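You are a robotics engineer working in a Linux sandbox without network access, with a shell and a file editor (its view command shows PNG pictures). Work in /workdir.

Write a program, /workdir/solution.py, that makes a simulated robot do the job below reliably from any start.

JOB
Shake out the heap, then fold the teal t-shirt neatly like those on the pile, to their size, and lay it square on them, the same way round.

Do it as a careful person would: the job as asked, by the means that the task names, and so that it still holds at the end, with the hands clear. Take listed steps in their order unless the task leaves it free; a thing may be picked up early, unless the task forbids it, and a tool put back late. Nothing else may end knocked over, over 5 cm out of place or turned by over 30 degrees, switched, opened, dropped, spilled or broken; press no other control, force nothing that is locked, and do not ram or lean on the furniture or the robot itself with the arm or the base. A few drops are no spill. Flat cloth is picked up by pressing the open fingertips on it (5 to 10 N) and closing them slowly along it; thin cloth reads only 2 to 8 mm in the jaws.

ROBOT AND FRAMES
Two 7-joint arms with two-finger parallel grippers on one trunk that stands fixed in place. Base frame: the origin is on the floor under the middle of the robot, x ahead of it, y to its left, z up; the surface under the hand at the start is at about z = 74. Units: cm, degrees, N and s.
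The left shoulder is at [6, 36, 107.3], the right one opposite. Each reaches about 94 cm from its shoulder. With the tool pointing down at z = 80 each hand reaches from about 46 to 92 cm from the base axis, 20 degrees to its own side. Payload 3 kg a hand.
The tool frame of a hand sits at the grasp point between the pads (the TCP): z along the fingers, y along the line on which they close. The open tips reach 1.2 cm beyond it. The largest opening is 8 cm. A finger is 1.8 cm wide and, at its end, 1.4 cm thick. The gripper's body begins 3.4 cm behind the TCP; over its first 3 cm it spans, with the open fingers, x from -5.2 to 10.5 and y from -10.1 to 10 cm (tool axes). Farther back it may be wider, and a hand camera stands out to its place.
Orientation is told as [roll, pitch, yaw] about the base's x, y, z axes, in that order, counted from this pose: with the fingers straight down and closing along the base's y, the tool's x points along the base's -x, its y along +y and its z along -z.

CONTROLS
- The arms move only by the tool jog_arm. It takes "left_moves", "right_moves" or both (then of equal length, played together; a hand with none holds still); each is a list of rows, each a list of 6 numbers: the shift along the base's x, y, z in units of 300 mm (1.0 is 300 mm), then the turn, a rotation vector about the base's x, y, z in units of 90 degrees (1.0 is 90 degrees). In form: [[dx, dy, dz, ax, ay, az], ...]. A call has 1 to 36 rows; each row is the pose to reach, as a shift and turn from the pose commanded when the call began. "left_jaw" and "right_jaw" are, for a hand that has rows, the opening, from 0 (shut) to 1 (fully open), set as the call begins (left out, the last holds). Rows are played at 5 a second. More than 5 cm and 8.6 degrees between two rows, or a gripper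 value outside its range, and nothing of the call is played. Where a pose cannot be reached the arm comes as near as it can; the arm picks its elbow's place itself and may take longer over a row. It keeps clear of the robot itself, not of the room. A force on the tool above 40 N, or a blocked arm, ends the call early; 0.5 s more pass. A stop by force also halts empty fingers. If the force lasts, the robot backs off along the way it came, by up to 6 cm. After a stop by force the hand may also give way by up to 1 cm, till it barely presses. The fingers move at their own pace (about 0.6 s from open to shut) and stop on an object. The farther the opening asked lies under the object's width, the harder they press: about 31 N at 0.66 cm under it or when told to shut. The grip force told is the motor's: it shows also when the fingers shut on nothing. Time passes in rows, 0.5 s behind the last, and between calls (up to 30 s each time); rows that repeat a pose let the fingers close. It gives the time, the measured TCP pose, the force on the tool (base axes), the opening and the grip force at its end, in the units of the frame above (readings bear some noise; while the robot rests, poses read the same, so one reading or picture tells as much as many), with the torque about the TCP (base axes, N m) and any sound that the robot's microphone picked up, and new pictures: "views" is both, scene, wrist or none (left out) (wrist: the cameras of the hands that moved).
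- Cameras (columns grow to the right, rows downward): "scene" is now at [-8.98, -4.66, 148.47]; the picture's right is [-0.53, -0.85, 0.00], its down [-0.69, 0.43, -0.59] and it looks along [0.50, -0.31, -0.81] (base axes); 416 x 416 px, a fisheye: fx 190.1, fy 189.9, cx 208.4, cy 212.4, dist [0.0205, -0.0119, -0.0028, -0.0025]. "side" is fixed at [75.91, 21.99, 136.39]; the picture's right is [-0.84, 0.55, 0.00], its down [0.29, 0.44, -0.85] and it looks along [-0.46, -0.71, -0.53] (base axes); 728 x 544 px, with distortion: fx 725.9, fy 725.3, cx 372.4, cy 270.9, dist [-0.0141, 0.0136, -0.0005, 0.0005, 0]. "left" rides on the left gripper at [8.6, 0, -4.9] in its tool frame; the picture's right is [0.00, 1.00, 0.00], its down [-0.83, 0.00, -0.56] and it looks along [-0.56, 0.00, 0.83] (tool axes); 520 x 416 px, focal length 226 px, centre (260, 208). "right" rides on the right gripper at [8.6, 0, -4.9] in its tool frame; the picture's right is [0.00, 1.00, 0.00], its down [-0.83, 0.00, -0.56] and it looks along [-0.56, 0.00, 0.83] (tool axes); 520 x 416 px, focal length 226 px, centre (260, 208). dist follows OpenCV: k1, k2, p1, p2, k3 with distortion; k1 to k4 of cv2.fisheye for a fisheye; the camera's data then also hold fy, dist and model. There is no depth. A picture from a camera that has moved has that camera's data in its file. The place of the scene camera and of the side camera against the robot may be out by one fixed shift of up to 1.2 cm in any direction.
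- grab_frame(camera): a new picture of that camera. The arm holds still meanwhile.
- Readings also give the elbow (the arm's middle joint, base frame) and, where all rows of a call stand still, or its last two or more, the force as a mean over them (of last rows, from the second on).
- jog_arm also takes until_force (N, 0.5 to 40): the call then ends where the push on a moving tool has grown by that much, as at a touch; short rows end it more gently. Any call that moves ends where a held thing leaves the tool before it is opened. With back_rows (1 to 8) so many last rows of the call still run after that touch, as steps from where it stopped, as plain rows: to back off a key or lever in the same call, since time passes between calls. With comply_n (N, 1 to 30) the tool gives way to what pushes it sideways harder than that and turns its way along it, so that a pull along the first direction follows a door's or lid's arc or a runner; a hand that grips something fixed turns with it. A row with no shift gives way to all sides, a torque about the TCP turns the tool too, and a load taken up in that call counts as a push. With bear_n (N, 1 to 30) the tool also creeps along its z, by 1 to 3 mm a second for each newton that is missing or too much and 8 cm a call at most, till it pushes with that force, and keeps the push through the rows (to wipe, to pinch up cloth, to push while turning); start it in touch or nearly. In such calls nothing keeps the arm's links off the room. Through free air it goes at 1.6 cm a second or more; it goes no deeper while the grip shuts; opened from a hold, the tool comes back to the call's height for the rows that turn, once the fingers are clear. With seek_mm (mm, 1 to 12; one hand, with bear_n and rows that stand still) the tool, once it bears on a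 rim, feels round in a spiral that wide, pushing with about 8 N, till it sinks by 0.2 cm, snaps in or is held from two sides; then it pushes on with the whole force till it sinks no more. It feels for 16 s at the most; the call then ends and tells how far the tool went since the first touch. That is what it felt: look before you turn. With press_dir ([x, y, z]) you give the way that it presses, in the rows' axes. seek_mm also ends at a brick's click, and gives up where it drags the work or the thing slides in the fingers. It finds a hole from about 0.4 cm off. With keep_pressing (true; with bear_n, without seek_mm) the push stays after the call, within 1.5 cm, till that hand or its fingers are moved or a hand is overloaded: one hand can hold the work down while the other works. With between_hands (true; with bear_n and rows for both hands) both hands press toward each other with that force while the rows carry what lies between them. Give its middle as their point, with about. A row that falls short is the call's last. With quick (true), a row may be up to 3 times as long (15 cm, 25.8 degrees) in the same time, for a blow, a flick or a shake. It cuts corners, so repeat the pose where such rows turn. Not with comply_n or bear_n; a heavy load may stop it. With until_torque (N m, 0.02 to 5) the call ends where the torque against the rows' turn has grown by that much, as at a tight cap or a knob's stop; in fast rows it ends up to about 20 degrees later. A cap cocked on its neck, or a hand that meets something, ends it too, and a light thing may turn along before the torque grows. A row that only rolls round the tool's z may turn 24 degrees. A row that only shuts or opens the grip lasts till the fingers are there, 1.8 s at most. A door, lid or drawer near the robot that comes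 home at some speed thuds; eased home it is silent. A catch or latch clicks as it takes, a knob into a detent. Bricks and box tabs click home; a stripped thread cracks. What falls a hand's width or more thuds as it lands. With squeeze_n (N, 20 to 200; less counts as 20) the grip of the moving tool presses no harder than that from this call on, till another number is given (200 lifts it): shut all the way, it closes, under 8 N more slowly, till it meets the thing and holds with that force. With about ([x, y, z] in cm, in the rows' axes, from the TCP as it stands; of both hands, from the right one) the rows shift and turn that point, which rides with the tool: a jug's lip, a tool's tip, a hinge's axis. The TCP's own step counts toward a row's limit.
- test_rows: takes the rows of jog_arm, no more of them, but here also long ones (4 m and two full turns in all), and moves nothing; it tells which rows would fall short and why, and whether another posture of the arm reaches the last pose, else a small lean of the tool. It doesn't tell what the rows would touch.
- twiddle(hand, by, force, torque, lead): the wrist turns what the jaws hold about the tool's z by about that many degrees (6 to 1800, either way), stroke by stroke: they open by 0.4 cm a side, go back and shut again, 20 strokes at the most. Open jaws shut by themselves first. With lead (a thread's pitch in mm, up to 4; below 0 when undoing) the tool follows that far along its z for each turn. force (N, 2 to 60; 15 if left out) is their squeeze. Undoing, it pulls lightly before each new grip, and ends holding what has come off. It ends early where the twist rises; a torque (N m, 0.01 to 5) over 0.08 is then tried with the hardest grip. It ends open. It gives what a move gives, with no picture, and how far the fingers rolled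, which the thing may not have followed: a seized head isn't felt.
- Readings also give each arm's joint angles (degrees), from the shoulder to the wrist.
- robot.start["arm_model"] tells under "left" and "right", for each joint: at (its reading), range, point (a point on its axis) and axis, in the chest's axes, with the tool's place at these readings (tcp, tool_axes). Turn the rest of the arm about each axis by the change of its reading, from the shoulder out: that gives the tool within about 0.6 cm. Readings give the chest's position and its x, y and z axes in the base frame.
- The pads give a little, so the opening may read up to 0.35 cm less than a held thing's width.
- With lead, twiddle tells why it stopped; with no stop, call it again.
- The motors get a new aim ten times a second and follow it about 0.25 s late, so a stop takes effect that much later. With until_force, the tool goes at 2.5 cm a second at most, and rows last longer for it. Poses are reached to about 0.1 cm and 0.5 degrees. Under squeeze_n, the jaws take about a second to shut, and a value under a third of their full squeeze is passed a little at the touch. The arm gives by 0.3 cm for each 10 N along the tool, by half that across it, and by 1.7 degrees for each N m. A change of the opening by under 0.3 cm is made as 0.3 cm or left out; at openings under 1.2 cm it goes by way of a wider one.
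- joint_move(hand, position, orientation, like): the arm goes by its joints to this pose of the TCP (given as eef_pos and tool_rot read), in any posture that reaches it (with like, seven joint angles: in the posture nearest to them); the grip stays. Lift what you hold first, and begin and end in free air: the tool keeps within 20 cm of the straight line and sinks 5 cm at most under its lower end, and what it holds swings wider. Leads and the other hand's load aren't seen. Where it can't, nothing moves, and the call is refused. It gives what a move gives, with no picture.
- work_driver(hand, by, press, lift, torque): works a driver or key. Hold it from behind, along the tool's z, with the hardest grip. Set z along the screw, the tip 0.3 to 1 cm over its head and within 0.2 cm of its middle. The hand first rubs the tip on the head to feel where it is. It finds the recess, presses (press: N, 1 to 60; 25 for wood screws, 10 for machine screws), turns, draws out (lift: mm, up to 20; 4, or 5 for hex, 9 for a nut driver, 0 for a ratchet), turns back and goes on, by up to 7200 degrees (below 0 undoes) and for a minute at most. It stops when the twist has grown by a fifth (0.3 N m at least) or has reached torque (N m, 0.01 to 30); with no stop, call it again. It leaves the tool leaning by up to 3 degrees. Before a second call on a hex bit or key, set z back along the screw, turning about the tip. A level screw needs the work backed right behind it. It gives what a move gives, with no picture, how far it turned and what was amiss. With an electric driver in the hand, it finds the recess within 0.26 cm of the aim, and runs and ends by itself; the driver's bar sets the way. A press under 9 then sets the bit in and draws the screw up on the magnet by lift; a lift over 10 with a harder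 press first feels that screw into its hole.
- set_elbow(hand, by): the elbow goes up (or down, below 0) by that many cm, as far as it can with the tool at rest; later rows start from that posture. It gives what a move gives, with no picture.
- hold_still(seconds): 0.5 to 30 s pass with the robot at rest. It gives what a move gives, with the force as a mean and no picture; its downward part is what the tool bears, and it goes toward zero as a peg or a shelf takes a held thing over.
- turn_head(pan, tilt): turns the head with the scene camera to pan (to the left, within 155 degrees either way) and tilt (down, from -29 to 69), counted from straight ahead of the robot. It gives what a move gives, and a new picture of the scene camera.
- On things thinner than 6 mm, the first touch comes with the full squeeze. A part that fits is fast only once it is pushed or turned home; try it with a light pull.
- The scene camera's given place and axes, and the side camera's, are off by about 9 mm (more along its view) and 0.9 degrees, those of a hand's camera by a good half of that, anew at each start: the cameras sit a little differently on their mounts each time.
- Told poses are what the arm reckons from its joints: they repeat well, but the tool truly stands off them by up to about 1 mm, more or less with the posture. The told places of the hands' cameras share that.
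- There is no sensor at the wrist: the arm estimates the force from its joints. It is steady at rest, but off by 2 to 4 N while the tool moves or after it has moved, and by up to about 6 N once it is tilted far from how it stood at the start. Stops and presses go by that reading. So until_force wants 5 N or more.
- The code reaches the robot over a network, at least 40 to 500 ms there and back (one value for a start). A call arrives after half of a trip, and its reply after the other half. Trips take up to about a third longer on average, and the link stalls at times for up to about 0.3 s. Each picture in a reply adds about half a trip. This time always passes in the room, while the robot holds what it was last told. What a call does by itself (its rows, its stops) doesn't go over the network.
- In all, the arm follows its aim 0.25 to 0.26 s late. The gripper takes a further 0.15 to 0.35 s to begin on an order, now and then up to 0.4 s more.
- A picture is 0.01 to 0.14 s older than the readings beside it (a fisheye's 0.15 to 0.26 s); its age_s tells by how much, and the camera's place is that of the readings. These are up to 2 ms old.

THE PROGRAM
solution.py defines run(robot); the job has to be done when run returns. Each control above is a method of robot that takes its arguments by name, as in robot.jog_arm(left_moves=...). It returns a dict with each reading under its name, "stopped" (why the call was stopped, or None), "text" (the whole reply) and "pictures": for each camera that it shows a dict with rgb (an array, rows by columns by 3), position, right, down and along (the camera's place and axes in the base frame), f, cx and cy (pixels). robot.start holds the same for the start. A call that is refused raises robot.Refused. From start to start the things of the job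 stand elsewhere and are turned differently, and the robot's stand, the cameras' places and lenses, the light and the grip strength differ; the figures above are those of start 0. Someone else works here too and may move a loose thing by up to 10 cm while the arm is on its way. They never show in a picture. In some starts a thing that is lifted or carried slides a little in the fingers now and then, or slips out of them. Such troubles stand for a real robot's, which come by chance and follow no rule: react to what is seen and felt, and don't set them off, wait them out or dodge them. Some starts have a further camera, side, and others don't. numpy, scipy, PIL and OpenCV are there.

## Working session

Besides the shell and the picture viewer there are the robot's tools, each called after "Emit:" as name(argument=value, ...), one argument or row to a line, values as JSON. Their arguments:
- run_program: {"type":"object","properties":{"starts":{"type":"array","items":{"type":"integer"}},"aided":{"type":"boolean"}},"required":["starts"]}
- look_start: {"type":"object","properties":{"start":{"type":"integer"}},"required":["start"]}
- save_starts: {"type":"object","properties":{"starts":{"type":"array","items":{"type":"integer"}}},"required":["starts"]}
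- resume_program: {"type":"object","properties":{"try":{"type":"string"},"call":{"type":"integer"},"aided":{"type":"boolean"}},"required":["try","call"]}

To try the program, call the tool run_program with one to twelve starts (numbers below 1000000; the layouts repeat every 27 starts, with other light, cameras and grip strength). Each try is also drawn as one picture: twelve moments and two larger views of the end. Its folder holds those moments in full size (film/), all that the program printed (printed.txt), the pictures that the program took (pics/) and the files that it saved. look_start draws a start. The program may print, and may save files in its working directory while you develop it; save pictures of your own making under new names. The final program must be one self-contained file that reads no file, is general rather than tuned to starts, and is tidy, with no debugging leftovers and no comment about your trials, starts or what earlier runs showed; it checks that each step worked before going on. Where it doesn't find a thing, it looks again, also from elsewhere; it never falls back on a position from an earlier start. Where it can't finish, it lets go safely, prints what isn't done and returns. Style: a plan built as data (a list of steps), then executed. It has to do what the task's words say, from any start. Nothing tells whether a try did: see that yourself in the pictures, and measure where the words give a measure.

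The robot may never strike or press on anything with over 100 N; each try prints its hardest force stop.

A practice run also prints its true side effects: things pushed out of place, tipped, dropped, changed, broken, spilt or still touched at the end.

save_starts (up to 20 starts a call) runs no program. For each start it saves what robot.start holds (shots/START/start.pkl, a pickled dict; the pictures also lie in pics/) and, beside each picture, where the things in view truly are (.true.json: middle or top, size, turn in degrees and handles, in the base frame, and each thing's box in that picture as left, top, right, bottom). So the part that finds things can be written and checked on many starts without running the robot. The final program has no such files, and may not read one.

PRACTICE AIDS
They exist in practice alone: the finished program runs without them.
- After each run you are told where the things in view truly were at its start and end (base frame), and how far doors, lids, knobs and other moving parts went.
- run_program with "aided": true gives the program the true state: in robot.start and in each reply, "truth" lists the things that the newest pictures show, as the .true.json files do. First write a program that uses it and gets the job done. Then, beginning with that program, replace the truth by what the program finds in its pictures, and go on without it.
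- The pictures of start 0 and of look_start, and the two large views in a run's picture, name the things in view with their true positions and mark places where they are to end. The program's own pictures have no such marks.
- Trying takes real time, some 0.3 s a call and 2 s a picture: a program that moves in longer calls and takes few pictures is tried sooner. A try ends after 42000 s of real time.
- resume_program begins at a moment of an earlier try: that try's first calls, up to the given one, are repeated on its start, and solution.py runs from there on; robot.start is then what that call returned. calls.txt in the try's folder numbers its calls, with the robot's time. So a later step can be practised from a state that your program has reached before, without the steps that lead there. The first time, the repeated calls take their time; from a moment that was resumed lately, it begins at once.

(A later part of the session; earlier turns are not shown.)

```bash
cd /workdir; ls; ls runs | tail -5; wc -l dev/main.py; python tools/story.py 034 8 11 12 16 22 25
```

```text
dev
log.txt
mk.sh
pics
runs
shots
solution.py
start0
tools
034_start22
034_start25
034_start6
034_start7
034_start8
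1083 dev/main.py
===== 8
    6 > locate_tips ['([ 65.  -46.2],-62.1)']
  9 pinch<pick_up:shut [ 40.  24. 116.] 8.01 [ 65. -46.  77.] 0.05
  13 pinch<pick_up:shut [ 40.  24. 116.] 8.01 [ 64. -45.  76.] 0.47
  14 hang_up R nk+13 0.26 L h0+27 8.01 span 65 drops [62. 56. 23. 40. 12.]
    17 > locate_lowest_tip [ 43.1 -24.6  96.7]
  19 catch_corner:shut R nk+14 0.26 L h0+4 0.29 span 65 drops [63. 56. 23. 40. 14.]
    22 > locate_collar None
    23 > locate_collar None
    23 PRINT Trying to shake it out: no shoulder lies flat.
    27 > locate_tips ['([ 55.  -54.2],19.1)', '([ 47.  -38.8],6.6)', '([ 51.7 -61.3],-36.1)']
  30 pinch<pick_up:shut [ 40.  24. 116.] 3.59 [ 55. -54.  78.] 0.0
  34 pinch<pick_up:shut [ 40.  24. 116.] 3.59 [ 53. -55.  78.] 0.0
  38 pinch<pick_up:shut [ 40.  24. 116.] 3.59 [ 52. -55.  76.] 0.62
  39 hang_up R s1+8 0.52 L h0+29 3.59 span 65 drops [49. 69. 59. -5. 27.]
    42 > locate_lowest_tip [ 46.1 -22.4  97. ]
  44 catch_corner:shut R s1+6 0.52 L h1+4 0.34 span 65 drops [49. 69. 59. -2. 27.]
    47 > locate_collar ([ 47.8 -75.6],-52.4)
  50 pinch<spread:shut [ 36. -18.  92.] 0.34 [ 57. -58.  76.] 0.62
    52 > tauten 57.5
    54 > locate_collar ([ 56.1 -68.9],-94.0)
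    54 > locate_chest ['([ 56.1 -68.9],-94.0)', False]
  57 pinch<spread:shut [41. -9. 79.] 0.78 [ 39. -60.  76.] 0.0
  61 pinch<spread:shut [41. -9. 79.] 0.78 [ 40. -58.  77.] 0.0
  65 pinch<spread:shut [41. -9. 79.] 0.78 [ 41. -57.  77.] 0.0
    67 PRINT Trying to spread it face up: the fingers did not get hold of the cloth.
    72 > locate_tips ['([ 72.2 -61.5],-38.4)', '([ 62.9 -64.7],-85.9)', '([ 30.8 -42.6],129.4)']
  75 pinch<pick_up:shut [ 40.  24. 116.] 3.59 [ 72. -62.  76.] 0.42
  76 hang_up R s0+12 0.39 L h1+34 3.59 span 65 drops [72. 57. 12. 52. 16.]
    79 > locate_lowest_tip [ 42.1 -27.1  93.3]
  81 catch_corner:shut R s0+13 0.39 L h0+4 0.34 span 69 drops [72. 57. 12. 52. 16.]
    84 > locate_collar None
    85 > locate_collar None
    85 PRINT Trying to shake it out: no shoulder lies flat.
    89 > locate_tips ['([ 52.5 -38.7],18.7)', '([ 50.  -47.5],-18.2)', '([ 35.5 -34.1],168.4)']
  92 pinch<pick_up:shut [ 40.  24. 116.] 3.64 [ 53. -39.  78.] 0.0
  96 pinch<pick_up:shut [ 40.  24. 116.] 3.64 [ 51. -39.  77.] 0.0
  100 pinch<pick_up:shut [ 40.  24. 116.] 3.64 [ 49. -40.  78.] 0.0
    102 PRINT Trying to hang the shirt from the right hand: the fingers did not get hold of the cloth.
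    105 > locate_tips ['([ 52.8 -39.1],17.5)', '([ 50.  -47.7],-20.0)', '([ 35.5 -33.9],166.8)']
  108 pinch<pick_up:shut [ 40.  24. 116.] 3.64 [ 50. -48.  78.] 0.0
  112 pinch<pick_up:shut [ 40.  24. 116.] 3.64 [ 48. -47.  78.] 0.0
  116 pinch<pick_up:shut [ 40.  24. 116.] 3.64 [ 47. -46.  77.] 0.0
    118 PRINT Trying to hang the shirt from the right hand: the fingers did not get hold of the cloth.
    121 > locate_tips ['([ 52.8 -38.5],16.7)', '([ 35.5 -34.1],168.8)', '([ 50.  -47.3],-18.4)']
  124 pinch<pick_up:shut [ 40.  24. 116.] 3.64 [ 50. -47.  78.] 0.0
  128 pinch<pick_up:shut [ 40.  24. 116.] 3.64 [ 48. -47.  78.] 0.0
  132 pinch<pick_up:shut [ 40.  24. 116.] 3.64 [ 47. -46.  78.] 0.0
    134 PRINT Trying to hang the shirt from the right hand: the fingers did not get hold of the cloth.
    137 > locate_tips ['([ 52.7 -38.5],16.5)', '([ 50.  -47.3],-18.4)', '([ 35.5 -33.9],166.7)']
  140 pinch<pick_up:shut [ 40.  24. 116.] 3.64 [ 53. -39.  78.] 0.0
  144 pinch<pick_up:shut [ 40.  24. 116.] 3.64 [ 51. -39.  77.] 0.0
  148 pinch<pick_up:shut [ 40.  24. 116.] 3.64 [ 49. -39.  77.] 0.0
    150 PRINT Trying to hang the shirt from the right hand: the fingers did not get hold of the cloth.
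    152 PRINT practice stopped
===== 11
    6 > locate_tips ['([ 51.4 -40.4],-163.0)']
  9 pinch<pick_up:shut [ 40.  24. 116.] 8.01 [ 51. -40.  77.] 0.78
  10 hang_up R h0+5 0.73 L s0+27 8.01 span 65 drops [ 4. 18. 50. 40. 44.]
    12 > locate_lowest_tip [ 44.1 -25.7 119. ]
    15 > locate_lowest_tip [ 49.  -22.5  89.6]
  17 catch_corner:shut R h0+5 0.73 L nk+4 0.62 span 45 drops [ 4. 19. 51. 42. 47.]
    20 PRINT Trying to shake it out: the shirt was not held by two opposite corners.
    23 > locate_tips ['([ 33.  -36.5],155.2)', '([ 47.9 -37. ],9.4)', '([ 34.5 -56. ],-169.2)']
  26 pinch<pick_up:shut [ 40.  24. 116.] 3.64 [ 32. -36.  76.] 0.28
  27 hang_up R nk+18 0.25 L s0+31 3.64 span 65 drops [46. 46. 38. 22. 16.]
    29 > locate_lowest_tip [ 43.6 -30.9 119.6]
    32 > locate_lowest_tip [ 39.1 -32.3  87.6]
  34 catch_corner:shut R nk+20 0.25 L h0+1 0.73 span 46 drops [47. 46. 40. 24. 18.]
    37 PRINT Trying to shake it out: the shirt was not held by two opposite corners.
    40 > locate_tips ['([ 55.2 -48.1],4.2)', '([ 31.8 -51.8],-156.6)', '([ 47.4 -55.4],-82.6)']
  43 pinch<pick_up:shut [ 40.  24. 116.] 3.61 [ 55. -48.  78.] 0.0
  47 pinch<pick_up:shut [ 40.  24. 116.] 3.61 [ 53. -48.  77.] 0.0
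  51 pinch<pick_up:shut [ 40.  24. 116.] 3.61 [ 52. -48.  77.] 0.0
    53 PRINT Trying to hang the shirt from the right hand: the fingers did not get hold of the cloth.
    56 > locate_tips ['([ 55.2 -48.1],4.1)', '([ 31.8 -51.9],-155.0)', '([ 47.5 -55.4],-81.2)']
  59 pinch<pick_up:shut [ 40.  24. 116.] 3.61 [ 31. -52.  76.] 0.39
  60 hang_up R s1+13 0.36 L s0+25 3.61 span 65 drops [46. 64. 50. 12. 19.]
    62 > locate_lowest_tip [ 46.  -22.9 101.6]
    65 > locate_lowest_tip [ 46.9 -26.2  90.5]
  67 catch_corner:shut R s1+13 0.36 L h1+4 0.34 span 61 drops [47. 64. 50. 12. 20.]
    70 PRINT Trying to shake it out: the shirt was not held by two opposite corners.
    73 > locate_tips ['([ 53.9 -45.4],27.3)', '([ 32.7 -55.7],177.9)', '([ 50.2 -57.2],-18.9)']
  76 pinch<pick_up:shut [ 40.  24. 116.] 3.64 [ 33. -56.  76.] 0.03
  80 pinch<pick_up:shut [ 40.  24. 116.] 3.64 [ 35. -56.  76.] 0.39
  81 hang_up R s1+5 0.39 L h1+26 3.64 span 65 drops [32. 47. 35.  4. 20.]
    83 > locate_lowest_tip [ 39.  -22.5 123.8]
    86 > locate_lowest_tip [ 41.4 -21.7  89.3]
  88 catch_corner:shut R s1+6 0.39 L h1+10 0.39 span 40 drops [33. 49. 35.  5. 21.]
    91 PRINT Trying to shake it out: the shirt was not held by two opposite corners.
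    94 > locate_tips ['([ 47.3 -40.5],16.2)', '([ 29.4 -51.8],-160.4)', '([ 46.5 -50.1],-17.2)']
  97 pinch<pick_up:shut [ 40.  24. 116.] 3.58 [ 29. -51.  76.] 0.2
  98 hang_up R s1+25 0.2 L s0+22 3.58 span 65 drops [31. 50. 54. 25. 36.]
    100 > locate_lowest_tip [ 35.5 -25.8 110.4]
    103 > locate_lowest_tip [ 47.5 -17.7  90.5]
  105 catch_corner:shut R s1+26 0.2 L s0+3 0.34 span 53 drops [31. 51. 55. 25. 37.]
    108 PRINT Trying to shake it out: the shirt was not held by two opposite corners.
    108 PRINT practice stopped
===== 12
    6 > locate_tips ['([ 67.6 -34.8],20.7)']
  9 pinch<pick_up:shut [ 40.  24. 116.] 8.0 [ 68. -35.  76.] 0.0
  13 pinch<pick_up:shut [ 40.  24. 116.] 8.0 [ 66. -35.  76.] 0.83
  14 hang_up R nk+14 0.64 L s1+37 8.0 span 65 drops [48. 34. 27. 35.  9.]
    17 > locate_lowest_tip [ 45.  -33.  114.7]
    20 > locate_lowest_tip [ 43.3 -36.8  93.2]
  22 catch_corner:shut R nk+15 0.64 L h0+4 0.32 span 46 drops [47. 34. 28. 36. 13.]
    25 PRINT Trying to shake it out: the shirt was not held by two opposite corners.
    28 > locate_tips ['([ 50.  -47.1],12.3)', '([ 29.3 -57.5],-154.1)', '([ 30.6 -45. ],149.4)']
  31 pinch<pick_up:shut [ 40.  24. 116.] 3.58 [ 50. -47.  76.] 0.51
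  32 hang_up R s1+4 0.48 L h0+24 3.58 span 65 drops [51. 75. 68. -3. 35.]
    35 > locate_lowest_tip [ 47.5 -27.6  91.1]
  37 catch_corner:shut R s1+4 0.48 L h1+5 0.26 span 71 drops [51. 75. 68. -3. 35.]
    40 > locate_collar ([ 53.2 -74.6],-46.6)
  43 pinch<spread:shut [ 36. -18.  92.] 0.26 [ 61. -57.  76.] 0.45
    45 > tauten 57.3
    47 > locate_collar ([ 55.7 -71. ],-88.7)
    47 > locate_chest ['([ 55.7 -71. ],-88.7)', False]
  50 pinch<spread:shut [ 35. -13.  79.] 0.19 [ 38. -63.  76.] 0.48
  52 tauten<lay_sideways STOP [ 35. -10. 134.] [ 19. -64. 129.]
    52 > tauten 56.5
    54 > locate_collar ([ 56.6 -69.5],-90.4)
    54 > locate_chest ['([ 56.6 -69.5],-88.3)', True]
  58 pinch<fold_across:shut [ 36. -33.  76.] 0.38 [ 72. -33.  76.] 0.67
    61 > locate_collar ([ 58.6 -50.2],-81.7)
    61 > locate_chest ['([ 58.6 -50.2],-83.5)', True]
  64 pinch<lift_by_side:shut [ 43. -17.  80.] 0.83 [ 44. -42.  76.] 0.45
  68 pinch<lift_by_side:shut [ 43. -17.  80.] 0.83 [ 44. -40.  76.] 0.58
    83 PRINT Trying to check that it lies neatly: the shirt overhangs the pile by 3.9 cm.
    85 PRINT practice stopped
===== 16
    6 > locate_tips ['([ 53.4 -49.9],-150.6)']
  9 pinch<pick_up:shut [ 40.  24. 116.] 8.0 [ 54. -50.  76.] 0.76
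  10 hang_up R s0+3 0.74 L h0+35 8.0 span 65 drops [69. 46.  3. 60. 26.]
    13 > locate_lowest_tip [ 37.3 -21.1  96.7]
  15 catch_corner:shut R s0+3 0.74 L h0+5 0.39 span 65 drops [69. 46.  3. 60. 26.]
    18 > locate_collar ([ 51.7 -73.5],-47.5)
  21 pinch<spread:shut [ 36. -18.  92.] 0.39 [ 60. -55.  76.] 0.41
  23 tauten<lay_sideways STOP [ 36.  -5. 134.] [ 19. -59. 128.]
    23 > tauten 57.1
    25 > locate_collar ([ 56.5 -64.7],-87.1)
    25 > locate_chest ['([ 56.5 -64.7],-94.0)', True]
    25 PRINT Trying to spread it face up: forced restart.
    27 > locate_tips ['([ 28.9 -50.5],-143.7)', '([ 30.9 -40.6],135.7)', '([ 64.4 -60.2],-85.6)']
  30 pinch<pick_up:shut [ 40.  24. 116.] 3.61 [ 28. -50.  77.] 0.0
  31 pinch<pick_up:press STOP [ 40.  24. 116.] [ 28. -50.  76.]
  34 pinch<pick_up:shut [ 40.  24. 116.] 3.61 [ 29. -49.  76.] 0.0
  35 pinch<pick_up:press STOP [ 40.  24. 116.] [ 30. -49.  76.]
  38 pinch<pick_up:shut [ 40.  24. 116.] 3.61 [ 31. -48.  76.] 0.0
    40 PRINT Trying to hang the shirt from the right hand: the fingers did not get hold of the cloth.
    43 > locate_tips ['([ 28.9 -50.9],-144.7)', '([ 31.8 -42. ],137.4)', '([ 64. -60.],-86.5)']
  46 pinch<pick_up:shut [ 40.  24. 116.] 3.61 [ 30. -42.  76.] 0.3
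  47 hang_up STOP [ 40.  24. 116.] [ 30. -42.  76.]
  47 hang_up R s0+14 0.32 L h1+44 3.61 span 78 drops [ 1. -3.  1.  2.  2.]
    47 PRINT Trying to hang the shirt from the right hand: the arm was stopped (stopped in row 1 (right hand): the force on the tool pass
  48 hang_up R s0+14 0.3 L h1+34 3.61 span 66 drops [66. 42. 13. 63. 35.]
    51 > locate_lowest_tip [ 48.8 -19.7  99.7]
    54 > locate_lowest_tip [ 47.1 -21.1  90.3]
  56 catch_corner:shut R s0+13 0.3 L h0+5 0.32 span 64 drops [67. 42. 13. 64. 37.]
    59 > locate_collar ([ 57.  -71.7],-38.6)
  62 pinch<spread:shut [ 36. -18.  92.] 0.32 [ 62. -53.  76.] 0.48
    64 > tauten 57.4
    66 > locate_collar ([ 55.4 -64.6],-86.8)
    66 > locate_chest ['([ 55.4 -64.6],-93.9)', True]
    66 PRINT Trying to spread it face up: forced restart.
    68 > locate_tips ['([ 29.1 -50.9],-146.1)', '([ 30.2 -39.2],139.8)', '([ 71.7 -56.8],-34.4)']
  71 pinch<pick_up:shut [ 40.  24. 116.] 3.61 [ 28. -39.  76.] 0.0
  72 pinch<pick_up:press STOP [ 40.  24. 116.] [ 28. -39.  76.]
  75 pinch<pick_up:shut STOP [ 40.  24. 116.] [ 30. -40.  76.]
  75 pinch<pick_up:shut [ 40.  24. 116.] 3.61 [ 30. -40.  76.] 0.0
  76 pinch<pick_up:press STOP [ 40.  24. 116.] [ 30. -40.  76.]
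  79 pinch<pick_up:shut [ 40.  24. 116.] 3.61 [ 32. -41.  76.] 0.39
  80 hang_up R s0+12 0.39 L s1+31 3.61 span 65 drops [65. 41. 11. 60. 32.]
    83 > locate_lowest_tip [ 49.3 -29.6 100.9]
    86 > locate_lowest_tip [ 48.1 -32.6  90.7]
  88 catch_corner:shut R s0+12 0.39 L s1+3 0.44 span 62 drops [65. 42. 12. 60. 32.]
    91 PRINT Trying to shake it out: the shirt was not held by two opposite corners.
    94 > locate_tips ['([ 36.  -33.2],162.2)', '([ 59.1 -38.3],30.3)', '([ 50.1 -63.6],-45.1)']
  97 pinch<pick_up:shut [ 40.  24. 116.] 3.63 [ 59. -38.  76.] 0.51
  98 hang_up R s1+4 0.48 L nk+33 3.63 span 65 drops [52. 75. 68. -3. 34.]
    101 > locate_lowest_tip [ 46.7 -26.7  89.7]
  103 catch_corner:shut R s1+4 0.48 L h1+4 0.23 span 72 drops [53. 76. 68. -3. 34.]
    106 > locate_collar ([ 51.1 -73.7],-47.6)
  109 pinch<spread:shut [ 36. -18.  92.] 0.23 [ 59. -56.  76.] 0.44
    111 > tauten 57.4
    113 > locate_collar ([ 56.7 -65.3],-89.7)
    113 > locate_chest ['([ 56.7 -65.3],-89.7)', False]
  116 pinch<spread:shut [37. -6. 79.] 0.64 [ 39. -57.  76.] 0.0
  120 pinch<spread:shut [37. -6. 79.] 0.64 [ 40. -56.  76.] 0.46
  122 tauten<lay_sideways STOP [ 36.  -5. 134.] [ 20. -56. 129.]
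    122 > tauten 54.2
    124 > locate_collar ([ 59.3 -66.2],-92.6)
    124 > locate_chest ['([ 59.3 -66.2],-90.3)', True]
  127 pinch<fold_across:shut [ 40. -29.  76.] 0.44 [ 76. -30.  76.] 0.78
    138 > locate_collar ([ 58.6 -42.1],-93.5)
    138 > locate_chest ['([ 58.6 -42.1],-94.6)', True]
  141 pinch<lift_by_side:shut [ 47. -10.  80.] 0.0 [ 45. -32.  76.] 0.76
  145 pinch<lift_by_side:shut [ 47. -11.  80.] 0.71 [ 45. -32.  76.] 0.76
    160 PRINT The shirt lies folded on the pile.
===== 22
    6 > locate_tips ['([ 63.7 -37.3],18.8)']
  9 pinch<pick_up:shut [ 40.  24. 116.] 7.97 [ 64. -37.  78.] 1.15
  10 hang_up R nk+17 1.06 L s1+36 7.97 span 65 drops [39. 25. 27. 35. 15.]
    12 > locate_lowest_tip [ 47.5 -25.6 123.2]
    15 > locate_lowest_tip [ 38.3 -24.8  93.7]
  17 catch_corner:shut R nk+19 1.06 L s1+2 0.32 span 36 drops [37. 24. 28. 38. 18.]
    20 PRINT Trying to shake it out: the shirt was not held by two opposite corners.
    23 > locate_tips ['([ 44.  -49.7],-8.8)', '([ 39.2 -34. ],-12.5)', '([ 29.4 -56.6],-130.7)']
  26 pinch<pick_up:shut [ 40.  24. 116.] 3.62 [ 44. -50.  78.] 0.0
  30 pinch<pick_up:shut [ 40.  24. 116.] 3.62 [ 42. -50.  76.] 0.31
  31 hang_up R s0+4 0.29 L h1+29 3.62 span 65 drops [79. 56. -2. 67. 33.]
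    33 > locate_lowest_tip [ 47.6 -27.1  89.6]
  35 catch_corner:shut R s0+4 0.29 L h0+6 0.4 span 72 drops [78. 55. -1. 68. 33.]
    39 > locate_collar ([ 47.5 -73.4],-48.5)
  42 pinch<spread:shut [ 36. -18.  92.] 0.4 [ 56. -56.  75.] 0.49
    44 > tauten 57.3
    46 > locate_collar ([ 56. -68.],-86.3)
    46 > locate_chest ['([ 56. -68.],-96.1)', True]
    46 PRINT Trying to spread it face up: forced restart.
    48 > locate_tips ['([ 28.9 -53.8],-143.8)', '([ 31.3 -42.6],133.9)', '([ 71.  -61.5],-53.2)']
  51 pinch<pick_up:shut [ 40.  24. 116.] 3.58 [ 29. -54.  79.] 0.0
  55 pinch<pick_up:shut [ 40.  24. 116.] 3.58 [ 30. -53.  77.] 0.0
  59 pinch<pick_up:shut [ 40.  24. 116.] 3.58 [ 32. -52.  78.] 0.0
    61 PRINT Trying to hang the shirt from the right hand: the fingers did not get hold of the cloth.
    64 > locate_tips ['([ 29.  -53.9],-145.1)', '([ 31.1 -42.7],134.1)', '([ 71.1 -61.4],-51.5)']
  67 pinch<pick_up:shut [ 40.  24. 116.] 3.58 [ 30. -43.  79.] 0.0
  71 pinch<pick_up:shut [ 40.  24. 116.] 3.58 [ 32. -44.  78.] 0.0
  75 pinch<pick_up:shut [ 40.  24. 116.] 3.58 [ 33. -45.  78.] 0.0
    77 PRINT Trying to hang the shirt from the right hand: the fingers did not get hold of the cloth.
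    80 > locate_tips ['([ 29.2 -53.9],-146.1)', '([ 31.2 -42.7],134.8)', '([ 71.1 -61.4],-51.6)']
  83 pinch<pick_up:shut [ 40.  24. 116.] 3.58 [ 71. -61.  76.] 0.0
  87 pinch<pick_up:shut [ 40.  24. 116.] 3.58 [ 70. -60.  77.] 0.0
  91 pinch<pick_up:shut [ 40.  24. 116.] 3.58 [ 69. -59.  76.] 0.4
  92 hang_up R nk+9 0.4 L h1+20 3.58 span 65 drops [55. 62. 41. 21.  9.]
    94 > locate_lowest_tip [ 43.6 -17.2 101.7]
    97 > locate_lowest_tip [ 44.3 -18.6  91.1]
  99 catch_corner:shut R nk+10 0.4 L h1+3 0.25 span 60 drops [55. 63. 41. 21. 10.]
    102 PRINT Trying to shake it out: the shirt was not held by two opposite corners.
    105 > locate_tips ['([ 57.9 -40.4],4.4)', '([ 36.8 -35.8],162.3)', '([ 53.1 -47.9],-33.1)']
  108 pinch<pick_up:shut [ 40.  24. 116.] 3.56 [ 53. -48.  78.] 0.0
  112 pinch<pick_up:shut [ 40.  24. 116.] 3.56 [ 52. -47.  77.] 0.0
  116 pinch<pick_up:shut [ 40.  24. 116.] 3.56 [ 50. -46.  76.] 0.0
    118 PRINT Trying to hang the shirt from the right hand: the fingers did not get hold of the cloth.
    121 > locate_tips ['([ 57.4 -41.7],-0.9)', '([ 37. -36.],159.3)', '([ 35.1 -47.2],173.3)']
  124 pinch<pick_up:shut [ 40.  24. 116.] 3.56 [ 57. -42.  78.] 0.0
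  128 pinch<pick_up:shut [ 40.  24. 116.] 3.56 [ 56. -42.  77.] 0.0
  132 pinch<pick_up:shut [ 40.  24. 116.] 3.56 [ 54. -42.  77.] 0.0
    134 PRINT Trying to hang the shirt from the right hand: the fingers did not get hold of the cloth.
    137 > locate_tips ['([ 57.4 -41.7],-1.1)', '([ 37. -36.],159.4)', '([ 35.1 -47.4],173.4)']
  140 pinch<pick_up:shut [ 40.  24. 116.] 3.56 [ 37. -36.  77.] 0.18
  141 hang_up R h1+4 0.16 L nk+38 3.56 span 66 drops [34.  3. 55. 73. 67.]
    143 > locate_lowest_tip [ 46.6 -26.6  92.1]
  145 catch_corner:shut R h1+4 0.16 L nk+7 0.38 span 70 drops [35.  3. 55. 73. 67.]
    148 > locate_collar None
    149 > locate_collar None
    149 PRINT Trying to shake it out: no shoulder lies flat.
    150 PRINT practice stopped
===== 25
    6 > locate_tips ['([ 52.3 -33.9],148.1)']
  9 pinch<pick_up:shut [ 40.  24. 116.] 7.96 [ 52. -34.  77.] 0.75
  10 hang_up R s1+21 0.7 L s0+36 7.96 span 65 drops [24. 43. 48. 20. 30.]
    13 > locate_lowest_tip [ 45.7 -30.4 115.7]
    16 > locate_lowest_tip [ 44.5 -35.3  93.3]
  18 catch_corner:shut R s1+23 0.7 L s0+3 0.34 span 45 drops [26. 43. 47. 22. 30.]
    21 PRINT Trying to shake it out: the shirt was not held by two opposite corners.
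    24 > locate_tips ['([ 38.9 -62.9],-97.4)', '([ 50.  -48.7],-9.4)', '([ 42.  -34.4],42.0)']
  27 pinch<pick_up:shut [ 40.  24. 116.] 3.64 [ 39. -63.  76.] 1.09
  28 hang_up R s1+7 1.07 L s0+23 3.64 span 65 drops [24. 49. 45.  2. 23.]
    31 > locate_lowest_tip [ 47.9 -23.4 116.9]
    34 > locate_lowest_tip [ 47.7 -18.5  90.8]
  36 catch_corner:shut R s1+8 1.07 L s0+4 0.36 span 46 drops [28. 51. 48.  5. 26.]
    39 PRINT Trying to shake it out: the shirt was not held by two opposite corners.
    42 > locate_tips ['([ 35.1 -65. ],-118.8)', '([ 56.7 -42.4],19.5)', '([ 36.8 -34.7],155.4)']
  45 pinch<pick_up:shut [ 40.  24. 116.] 3.64 [ 35. -65.  75.] 0.62
  46 hang_up R s1+6 0.62 L h1+29 3.64 span 65 drops [41. 64. 56.  5. 22.]
    49 > locate_lowest_tip [ 42.2 -20.  101.9]
    52 > locate_lowest_tip [ 42.4 -20.4  89.9]
  54 catch_corner:shut R s1+6 0.62 L h1+5 0.0 span 62 drops [41. 65. 56.  5. 23.]
    57 > locate_lowest_tip [ 42.9 -19.9  89.9]
  59 catch_corner:shut R s1+6 0.62 L h1+5 0.0 span 61 drops [41. 65. 56.  5. 23.]
    62 > locate_lowest_tip [ 42.3 -20.9  89.7]
  64 catch_corner:shut R s1+6 0.62 L h1+5 0.0 span 61 drops [42. 65. 56.  5. 23.]
    67 > locate_lowest_tip [ 42.2 -21.1  89.7]
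  69 catch_corner:shut R s1+6 0.62 L h1+6 0.0 span 60 drops [42. 65. 56.  5. 23.]
    72 > locate_lowest_tip [ 43.1 -19.6  90. ]
  74 catch_corner:shut R s1+6 0.62 L h1+7 0.0 span 60 drops [41. 66. 56.  5. 23.]
    77 > locate_lowest_tip [ 42.1 -21.1  89.6]
  79 catch_corner:shut R s1+6 0.62 L s0+6 0.0 span 59 drops [42. 65. 56.  5. 23.]
    80 PRINT Trying to catch its lowest corner: the left hand did not catch the lowest corner.
    82 PRINT practice stopped
```

```bash
cd /workdir; sed -n 1,420p dev/main.py
```

```text
"""Shakes out a heaped t-shirt, folds it like those on the pile and lays it on them.

The right hand lifts the shirt by a tip and the left hand catches its lowest corner. Held so,
it is shaken and laid down, which bares a shoulder. Held by that shoulder and the hem, it is
spread face up. Lifted across its middle and laid back, it has its hem folded under. Pinched
along one side and laid on the pile in a U, it has both sides folded under.

Units are cm, degrees and N, in the robot's base frame. "Near" and "far" are seen from the robot.
"""
import math
import time
from collections import namedtuple

import cv2
import numpy as np
from scipy import ndimage
from scipy.optimize import minimize
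from scipy.signal import find_peaks
from scipy.spatial.transform import Rotation, Slerp

# The robot.
HANDS = ("left", "right")
SIDE = {"left": 1, "right": -1}
SHOULDER = {"left": np.array([6, 36, 107.3]), "right": np.array([6, -36, 107.3])}
FINGERTIP = 1.2                 # how far the tips reach beyond the TCP
CLOTH_IN_JAWS = (0.07, 2.0)     # openings that mean a hold on cloth
TUCK = 2.4                      # cloth that a pinch gathers on either side of its ridge
INWARD = 1.8                    # how far a pinch that failed moves onto the cloth
CALM = 5.5                      # rows of one swing of the hanging shirt

# The workplace.
TABLE = 74.05
TABLE_NEAR_EDGE = 20
PILE_TOP = TABLE + 3.75
FOLDED_TOP = PILE_TOP + 2.5
HANG_AXIS = np.array([42.0, -28.0])     # both hands reach this vertical, one high and one low
CATCH_HEIGHT = 91
PER_CM = 4                      # cells of a map

# The shirt's pattern. Its top edge is given as distances from the middle and drops below the
# collar's two points.
TOP_EDGE = np.array([[0, 3, 5, 7.2, 9, 12, 14, 17, 21, 24, 28, 32, 35.6],
                     [1.75, 1.45, 0.85, 0.2, 1.6, 2.9, 3.8, 5.15, 6.9, 8.5, 11, 13.3, 15.9]])
UNDER_ARM = [(-28.2, 29.0), (-26.9, 26.4)]      # the outline on from there, in the collar's frame
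HALF_BODY = 23.7
BODY_LENGTH = 66.8

# Spreading.
SHOULDER_HOLD = (-8.0, 18.0)    # where the shirt is held, in the collar's frame
SPREAD_HEADING = -95
SPREAD_GAP = 7.3                # from the pile to the line of the cross fold

# The cross fold, which takes the hem under.
CROSS_HOLD = {"left": -19.5, "right": 16.0}     # its pinches, from the shirt's middle
CROSS_ALLOWANCE = {"left": 1.0, "right": 0.0}   # their distance from the collar, over the pile's length
CROSS_SHIFT = 15.5              # how far it is carried towards the pile
CROSS_DRAG = 3.5                # how far it is then drawn on, which pulls both layers smooth

# The side folds.
SIDE_HOLD = {"left": 2.3, "right": 9.2}         # their pinches, from the cross fold and from the collar
SIDE_ALLOWANCE = 0.3            # cloth that goes into the bend
ALL_LAYERS = 0.58               # the opening above which a pinch holds the hem as well as the chest
STRETCH = 0.8                   # how far the hands part to keep the fold line taut
OVERSHOOT = 1.2                 # how far beyond the pile's edge the shirt is let down

# Patting.
PAT_HEIGHT = 1.3                # of the fingertips above the pile
PAT_INSET = 2.8                 # from its edges

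# What passes as neat, and how long to keep trying.
MOST_OVERHANG = 2.3
MOST_ASKEW = (2.2, 6)           # to the side, and in degrees
MOST_CREASED = 5.5              # square cm
MAX_SETBACKS = 12
ONE_GO = 200                    # seconds on the robot's clock that a fresh start takes
MAX_SECONDS = 38000             # of real time


class Setback(Exception):
    """A step did not work out."""


# ---------------------------------------------------------------- geometry

TOOL_DOWN = np.diag([-1.0, 1.0, -1.0])


def unit(vector):
    return np.asarray(vector, float) / np.linalg.norm(vector)


def at(place, height):
    return np.array([place[0], place[1], height], float)


def along(degrees):
    return np.array([math.cos(math.radians(degrees)), math.sin(math.radians(degrees))])


def heading_of(vector):
    return math.degrees(math.atan2(vector[1], vector[0]))


def distance(a, b):
    return float(np.linalg.norm(np.subtract(a, b)))


def aim(azimuth, tilt, spin=0):
    """Fingers down, then tilted towards an azimuth and spun about their own axis."""
    return Rotation.from_euler("ZYZ", [azimuth, -tilt, spin], degrees=True).as_matrix() @ TOOL_DOWN


def grip(yaw, azimuth=0, tilt=0):
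    """Fingers down and closing across the yaw, then tilted towards an azimuth."""
    return aim(azimuth, tilt, yaw - azimuth)


def tilted(rotation, azimuth, tilt):
    return Rotation.from_rotvec(at(along(azimuth - 90), 0) * math.radians(tilt)).as_matrix() @ rotation


def turn_between(start, end):
    return Rotation.from_matrix(end @ start.T).as_rotvec(degrees=True)


class Frame:
    """A place and a heading on the table; its coordinates count ahead and to the left."""

    def __init__(self, origin, heading):
        self.origin, self.heading = np.array(origin, float), heading
        self.axes = np.array([along(heading), along(heading + 90)])
        self.ahead, self.left = self.axes

    def point(self, ahead, left):
        return self.origin + ahead * self.ahead + left * self.left

    def local(self, points):
        return (np.asarray(points) - self.origin) @ self.axes.T

    def square(self, reach):
        """A grid of points about the origin."""
        marks = np.arange(-reach, reach, 1 / PER_CM)
        return np.dstack(np.meshgrid(marks, marks, indexing="ij")) @ self.axes + self.origin


class Pile(Frame):
    """The folded shirts: their middle, the heading of their collars, their size and their print."""

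    def __init__(self, origin, heading, width, length, motif=None):
        super().__init__(origin, heading)
        self.width, self.length, self.motif = width, length, motif

    def hides(self, points):
        """Which points of a top view from the right may show the pile."""
        ahead, left = np.moveaxis(self.local(points), -1, 0)
        return (abs(ahead) < self.length / 2 + 6) & (left > -self.width / 2 - 2)

    def overhang(self, points):
        return (abs(self.local(points)) - [self.length / 2, self.width / 2]).max(-1)


# ---------------------------------------------------------------- seeing

class Camera:
    """A picture of a hand's camera, whose told place is off by `error` along its own axes."""

    def __init__(self, picture, error=(0, 0, 0)):
        self.rgb = picture["rgb"]
        self.axes = np.array([picture["right"], picture["down"], picture["along"]], float)
        self.position = np.array(picture["position"], float) - error @ self.axes
        self.focal, self.centre = picture["f"], np.array([picture["cx"], picture["cy"]])

    def sample(self, image, points):
        """The image's values where it shows a grid of points."""
        local = (points - self.position) @ self.axes.T
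        pixels = local[..., :2] / np.maximum(local[..., 2:], 1e-3) * self.focal + self.centre
        return cv2.remap(image, pixels.astype(np.float32), None, cv2.INTER_LINEAR)

    def chart(self, grid, height):
        """The picture as a map of a level grid of points."""
        return self.sample(self.rgb, np.dstack([grid, np.full(grid.shape[:2], height)]))


def channels(rgb):
    return np.moveaxis(cv2.GaussianBlur(rgb.astype(np.float32), (0, 0), 1.0), -1, 0)


def redness(rgb):
    """Red over green: low on the cloth, about 1 on its print and on the table."""
    red, green, _ = channels(rgb)
    return np.minimum((red + 2) / (green + 2), 1)


def is_teal(rgb, most_red):
    _, green, blue = channels(rgb)
    return (redness(rgb) < most_red) & (blue < 2.1 * green) & (blue > 0.72 * green)


def shaded_cloth(rgb):
    """Cloth that is seen from below, where its folds are all but black."""
    red, green, blue = channels(rgb)
    return is_teal(rgb, 0.4) | ((green < 10) & (red < 0.6 * green + 0.5) & (blue < green + 3))


def lit_cloth(rgb):
    """Tells cloth from the table, its shadows and the dark floor, by the cloth's colour in this light."""
    sure = is_teal(rgb, 0.5) & (rgb[..., 1] > 30)
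    if not sure.any():
        return sure
    bright = rgb[..., 1] > 0.33 * np.median(rgb[sure, 1])
    return ndimage.binary_opening(is_teal(rgb, np.median(redness(rgb)[sure]) + 0.4) & bright)


def largest_part(mask, weight=1):
    labels, count = ndimage.label(mask)
    if count == 0:
        return mask
    return labels == 1 + np.argmax(ndimage.sum(mask * weight, labels, range(1, count + 1)))


class TopView:
    """The teal cloth on the table, as a map at a given height."""

    CORNER, SIZE = np.array([10, -125]), (92, 158)

    def __init__(self, camera, height, beside=None):
        self.grid = self.CORNER + np.indices([n * PER_CM for n in self.SIZE]).transpose(1, 2, 0) / PER_CM
        self.teal = lit_cloth(camera.chart(self.grid, height)) & (self.grid[..., 0] > TABLE_NEAR_EDGE)
        self.mask = ndimage.binary_fill_holes(self.teal)
        if beside is not None:
            self.mask = largest_part(self.mask & ~beside.hides(self.grid))
        self.area = self.mask.sum() / PER_CM ** 2
        self.field = (ndimage.distance_transform_edt(~self.mask)
                      - ndimage.distance_transform_edt(self.mask)) / PER_CM
        self.outline = self.grid[self.mask & ~ndimage.binary_erosion(self.mask)]

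    def read(self, layer, points):
        cells = np.moveaxis((np.asarray(points) - self.CORNER) * PER_CM, -1, 0)
        return ndimage.map_coordinates(layer, cells, order=1, mode="nearest")

    def outside(self, points):
        """How far points lie outside the cloth; below zero on it."""
        return self.read(self.field, points)

    def edge(self, start, direction):
        """How far the cloth goes on from a point of it, or None."""
        steps = np.arange(0, 30, 0.1)
        off = self.outside(start + steps[:, None] * direction) > 0
        return steps[off.argmax()] if off.any() and not off[0] else None

    def print_middle(self, collar):
        """The middle of the print on the chest, or None if no print shows."""
        chest = np.mgrid[-31:-11:0.25, -13:13:0.25].reshape(2, -1).T @ collar.axes + collar.origin
        ink = self.read((self.mask & ~self.teal).astype(float), chest)
        return ink @ chest / ink.sum() if ink.mean() > 0.05 else None


class Shape:
    """A stretch of outline, with the cloth to its left, that can be fitted to a top view."""

    def __init__(self, corners, spacing=0.7):
        corners = np.array(corners, float)
        run = np.r_[0, np.cumsum(np.linalg.norm(np.diff(corners, axis=0), axis=1))]
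        marks = np.arange(0, run[-1], spacing)
        self.points = np.stack([np.interp(marks, run, column) for column in corners.T], -1)
        tangent = np.gradient(ndimage.uniform_filter1d(self.points, 5, axis=0, mode="nearest"), axis=0)
        self.outward = tangent[:, ::-1] * [1, -1] / np.linalg.norm(tangent, axis=1)[:, None]

    def misfit(self, view, poses):
        """From 0 for a perfect match to above 1, for poses given as x, y and heading."""
        poses = np.asarray(poses, float)
        cos, sin = np.cos(np.radians(poses[..., 2])), np.sin(np.radians(poses[..., 2]))
        axes = np.stack([np.stack([cos, sin], -1), np.stack([-sin, cos], -1)], -2)
        points, outward = self.points @ axes + poses[..., None, :2], self.outward @ axes
        return (np.minimum(abs(view.outside(points)), 1)
                + 0.3 * (view.outside(points - 2 * outward) > 0)
                + 0.3 * (view.outside(points + 2 * outward) < 0)).mean(-1)

    def fit(self, view, poses, worst):
        """The best frame near any of the poses, or None if it fits too badly."""
        if not poses:
            return None
        poses = np.array(poses)
        misfits = np.concatenate([self.misfit(view, poses[i:i + 2000]) for i in range(0, len(poses), 2000)])
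        simplex = np.vstack([np.zeros(3), np.diag([0.6, 0.6, 3])])
        best = min((minimize(lambda pose: self.misfit(view, pose), poses[i], method="Nelder-Mead",
                             options=dict(initial_simplex=poses[i] + simplex, xatol=0.03, fatol=0.002))
                    for i in np.argsort(misfits)[:5]), key=lambda result: result.fun)
        return Frame(best.x[:2], (best.x[2] + 180) % 360 - 180) if best.fun < worst else None


def top_edge(right, left):
    """The shirt's top edge between two distances to the left of the collar's middle."""
    marks = np.r_[-TOP_EDGE[0][:0:-1], TOP_EDGE[0]]
    marks = np.r_[right, marks[(marks > right) & (marks < left)], left]
    return np.stack([-np.interp(abs(marks), *TOP_EDGE), marks], -1)


def folded_shape(width, length):
    collar = top_edge(-width / 2, width / 2) + [length / 2, 0]
    return Shape([*collar, (-length / 2, width / 2), (-length / 2, -width / 2), collar[0]], 1.0)


def locate_collar(view, corners, anchor, expected, radius, worst):
    """The collar's frame, between its two points and heading away from the hem.

    It is found by a stretch of the shirt's outline, of which the anchor point has to show.
    """
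    poses = []
    for heading in expected.heading + np.arange(-28, 29, 4):
        places = view.outline - Frame((0, 0), heading).point(*anchor)
        poses += [(*place, heading) for place in places[np.linalg.norm(places - expected.origin, axis=1) < radius]]
    return Shape(corners).fit(view, poses, worst)


def locate_shoulder(camera, pile):
    """The collar's frame of the shaken shirt, by the sleeve that lies flat; None if none does."""
    edge = top_edge(10, TOP_EDGE[0][-1])
    view = TopView(camera, TABLE + 0.4, pile)
    return locate_collar(view, [*edge, *UNDER_ARM], edge[-1], Frame([48, -75], -52), radius=22, worst=0.3)


def locate_pile(camera):
    """Fits a folded shirt to the picture, then measures it from edge to edge."""
    view = TopView(camera, PILE_TOP - 0.7)
    deep = view.grid[::4, ::4][view.field[::4, ::4] < -11.5]
    poses = [(*place, heading) for place in deep[::1 + len(deep) // 150] for heading in range(-180, 180, 6)]
    frame = folded_shape(28, 35.5).fit(view, poses, 0.6)
    if frame is None:
        return None

    def reach(direction, starts):
        found = [view.edge(frame.point(*start), direction) for start in starts]
        found = [value for value in found if value is not None]
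        return np.median(found) if found else np.nan

    sides = [(ahead, 0) for ahead in range(-14, 13, 2)]
    left, right = reach(frame.left, sides), reach(-frame.left, sides)
    fold = reach(-frame.ahead, [(0, left) for left in range(-10, 11, 2)])
    neck = reach(frame.ahead, [(0, left) for left in (-1, 0, 1)]) + TOP_EDGE[1][0]
    if np.isnan(left + right + fold + neck):
        return None
    return Pile(frame.point((neck - fold) / 2, (left - right) / 2), frame.heading, left + right, neck + fold)


def locate_print(camera, pile, height):
    """The frame of a shirt on or near the pile, found by the pile's print; None if none shows."""
    best, found = 0.7, None
    for turn in range(-24, 25):
        frame = Frame(pile.origin, pile.heading + turn)
        scores = cv2.matchTemplate(redness(camera.chart(frame.square(23), height)), pile.motif, cv2.TM_CCOEFF_NORMED)
        if scores.max() > best:
            shift = np.subtract(np.unravel_index(scores.argmax(), scores.shape), len(scores) // 2) / PER_CM
            best, found = scores.max(), Frame(frame.point(*shift), frame.heading)
    return found


def relocate_pile(camera, pile):
    """The pile where it lies now, in case it was moved."""
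    frame = locate_print(camera, pile, PILE_TOP)
    if frame is None or (distance(frame.origin, pile.origin) < 1.3 and abs(frame.heading - pile.heading) < 3.5):
        return pile
    return Pile(frame.origin, frame.heading, pile.width, pile.length, pile.motif)


def survey_top(camera, pile):
    """The points that the cloth on the pile covers, and the area of its creases."""
    grid = pile.square(26)
    rgb = camera.chart(grid, FOLDED_TOP - 0.5)
    teal = lit_cloth(rgb)
    cloth = largest_part(ndimage.binary_fill_holes(teal))
    plain = ndimage.binary_erosion(cloth & teal, iterations=7)
    shade = np.log(cv2.GaussianBlur(rgb[..., 1].astype(np.float32), (0, 0), 1.2) + 5)
    creased = cv2.morphologyEx(shade, cv2.MORPH_BLACKHAT, np.ones((9, 9))) > 0.12
    return grid[cloth], (creased & plain).sum() / PER_CM ** 2


def locate_tips(view, pile):
    """Where the cloth sticks out, farthest first, as frames on it that head outwards.

    Of cloth that is drawn out into a rope only the flaps count, since lifting one unwraps it.
    The bunched tip of a heap is taken near its end; flat cloth needs room for both fingers.
    """
    if view.area < 100:
        return []
    cells = view.grid[view.mask]
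    spreads, axes = np.linalg.eigh(np.cov(cells.T))
    if spreads[1] > 2.2 * spreads[0]:
        axes = axes[:, :1]
    size = 5 if view.area < 550 else 9
    outline = view.outline[pile.local(view.outline)[:, 1] < -pile.width / 2 - 7.5]
    outline = outline[(np.linalg.norm(outline - SHOULDER["right"][:2], axis=1) < 78) & (outline[:, 0] > 25)]
    pointed = 1 - ndimage.gaussian_filter(view.mask.astype(float), 3 * PER_CM)
    tips = []
    while len(outline) and len(tips) < 3:
        reach = np.linalg.norm((outline - cells.mean(0)) @ axes, axis=1)
        tip = outline[(reach * view.read(pointed, outline)).argmax()]
        root = cells[np.linalg.norm(cells - tip, axis=1) < size].mean(0)
        tips.append(Frame(root, heading_of(tip - root)))
        outline = outline[np.linalg.norm(outline - tip, axis=1) > 12]
    return tips


def locate_chest(camera, planned):
    """The collar's frame near a planned one, and whether the print shows; None if it isn't flat."""
    view = TopView(camera, TABLE + 0.6)
    collar = locate_collar(view, top_edge(-14, 11), (-TOP_EDGE[1][0], 0), planned, radius=14, worst=0.5)
    if collar is None:
        return None
    middle = view.print_middle(collar)
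    if middle is not None:
        collar = Frame(collar.origin, heading_of(collar.origin - middle))
    if view.outside([collar.point(-29, -18), collar.point(-29, 14)]).max() > 0:
        return None
    return collar, middle is not None


def hanging_tips(camera):
    """Rays to the downward tips of the cloth that hangs about the hang axis."""
    reach = distance(HANG_AXIS, camera.position[:2])
```

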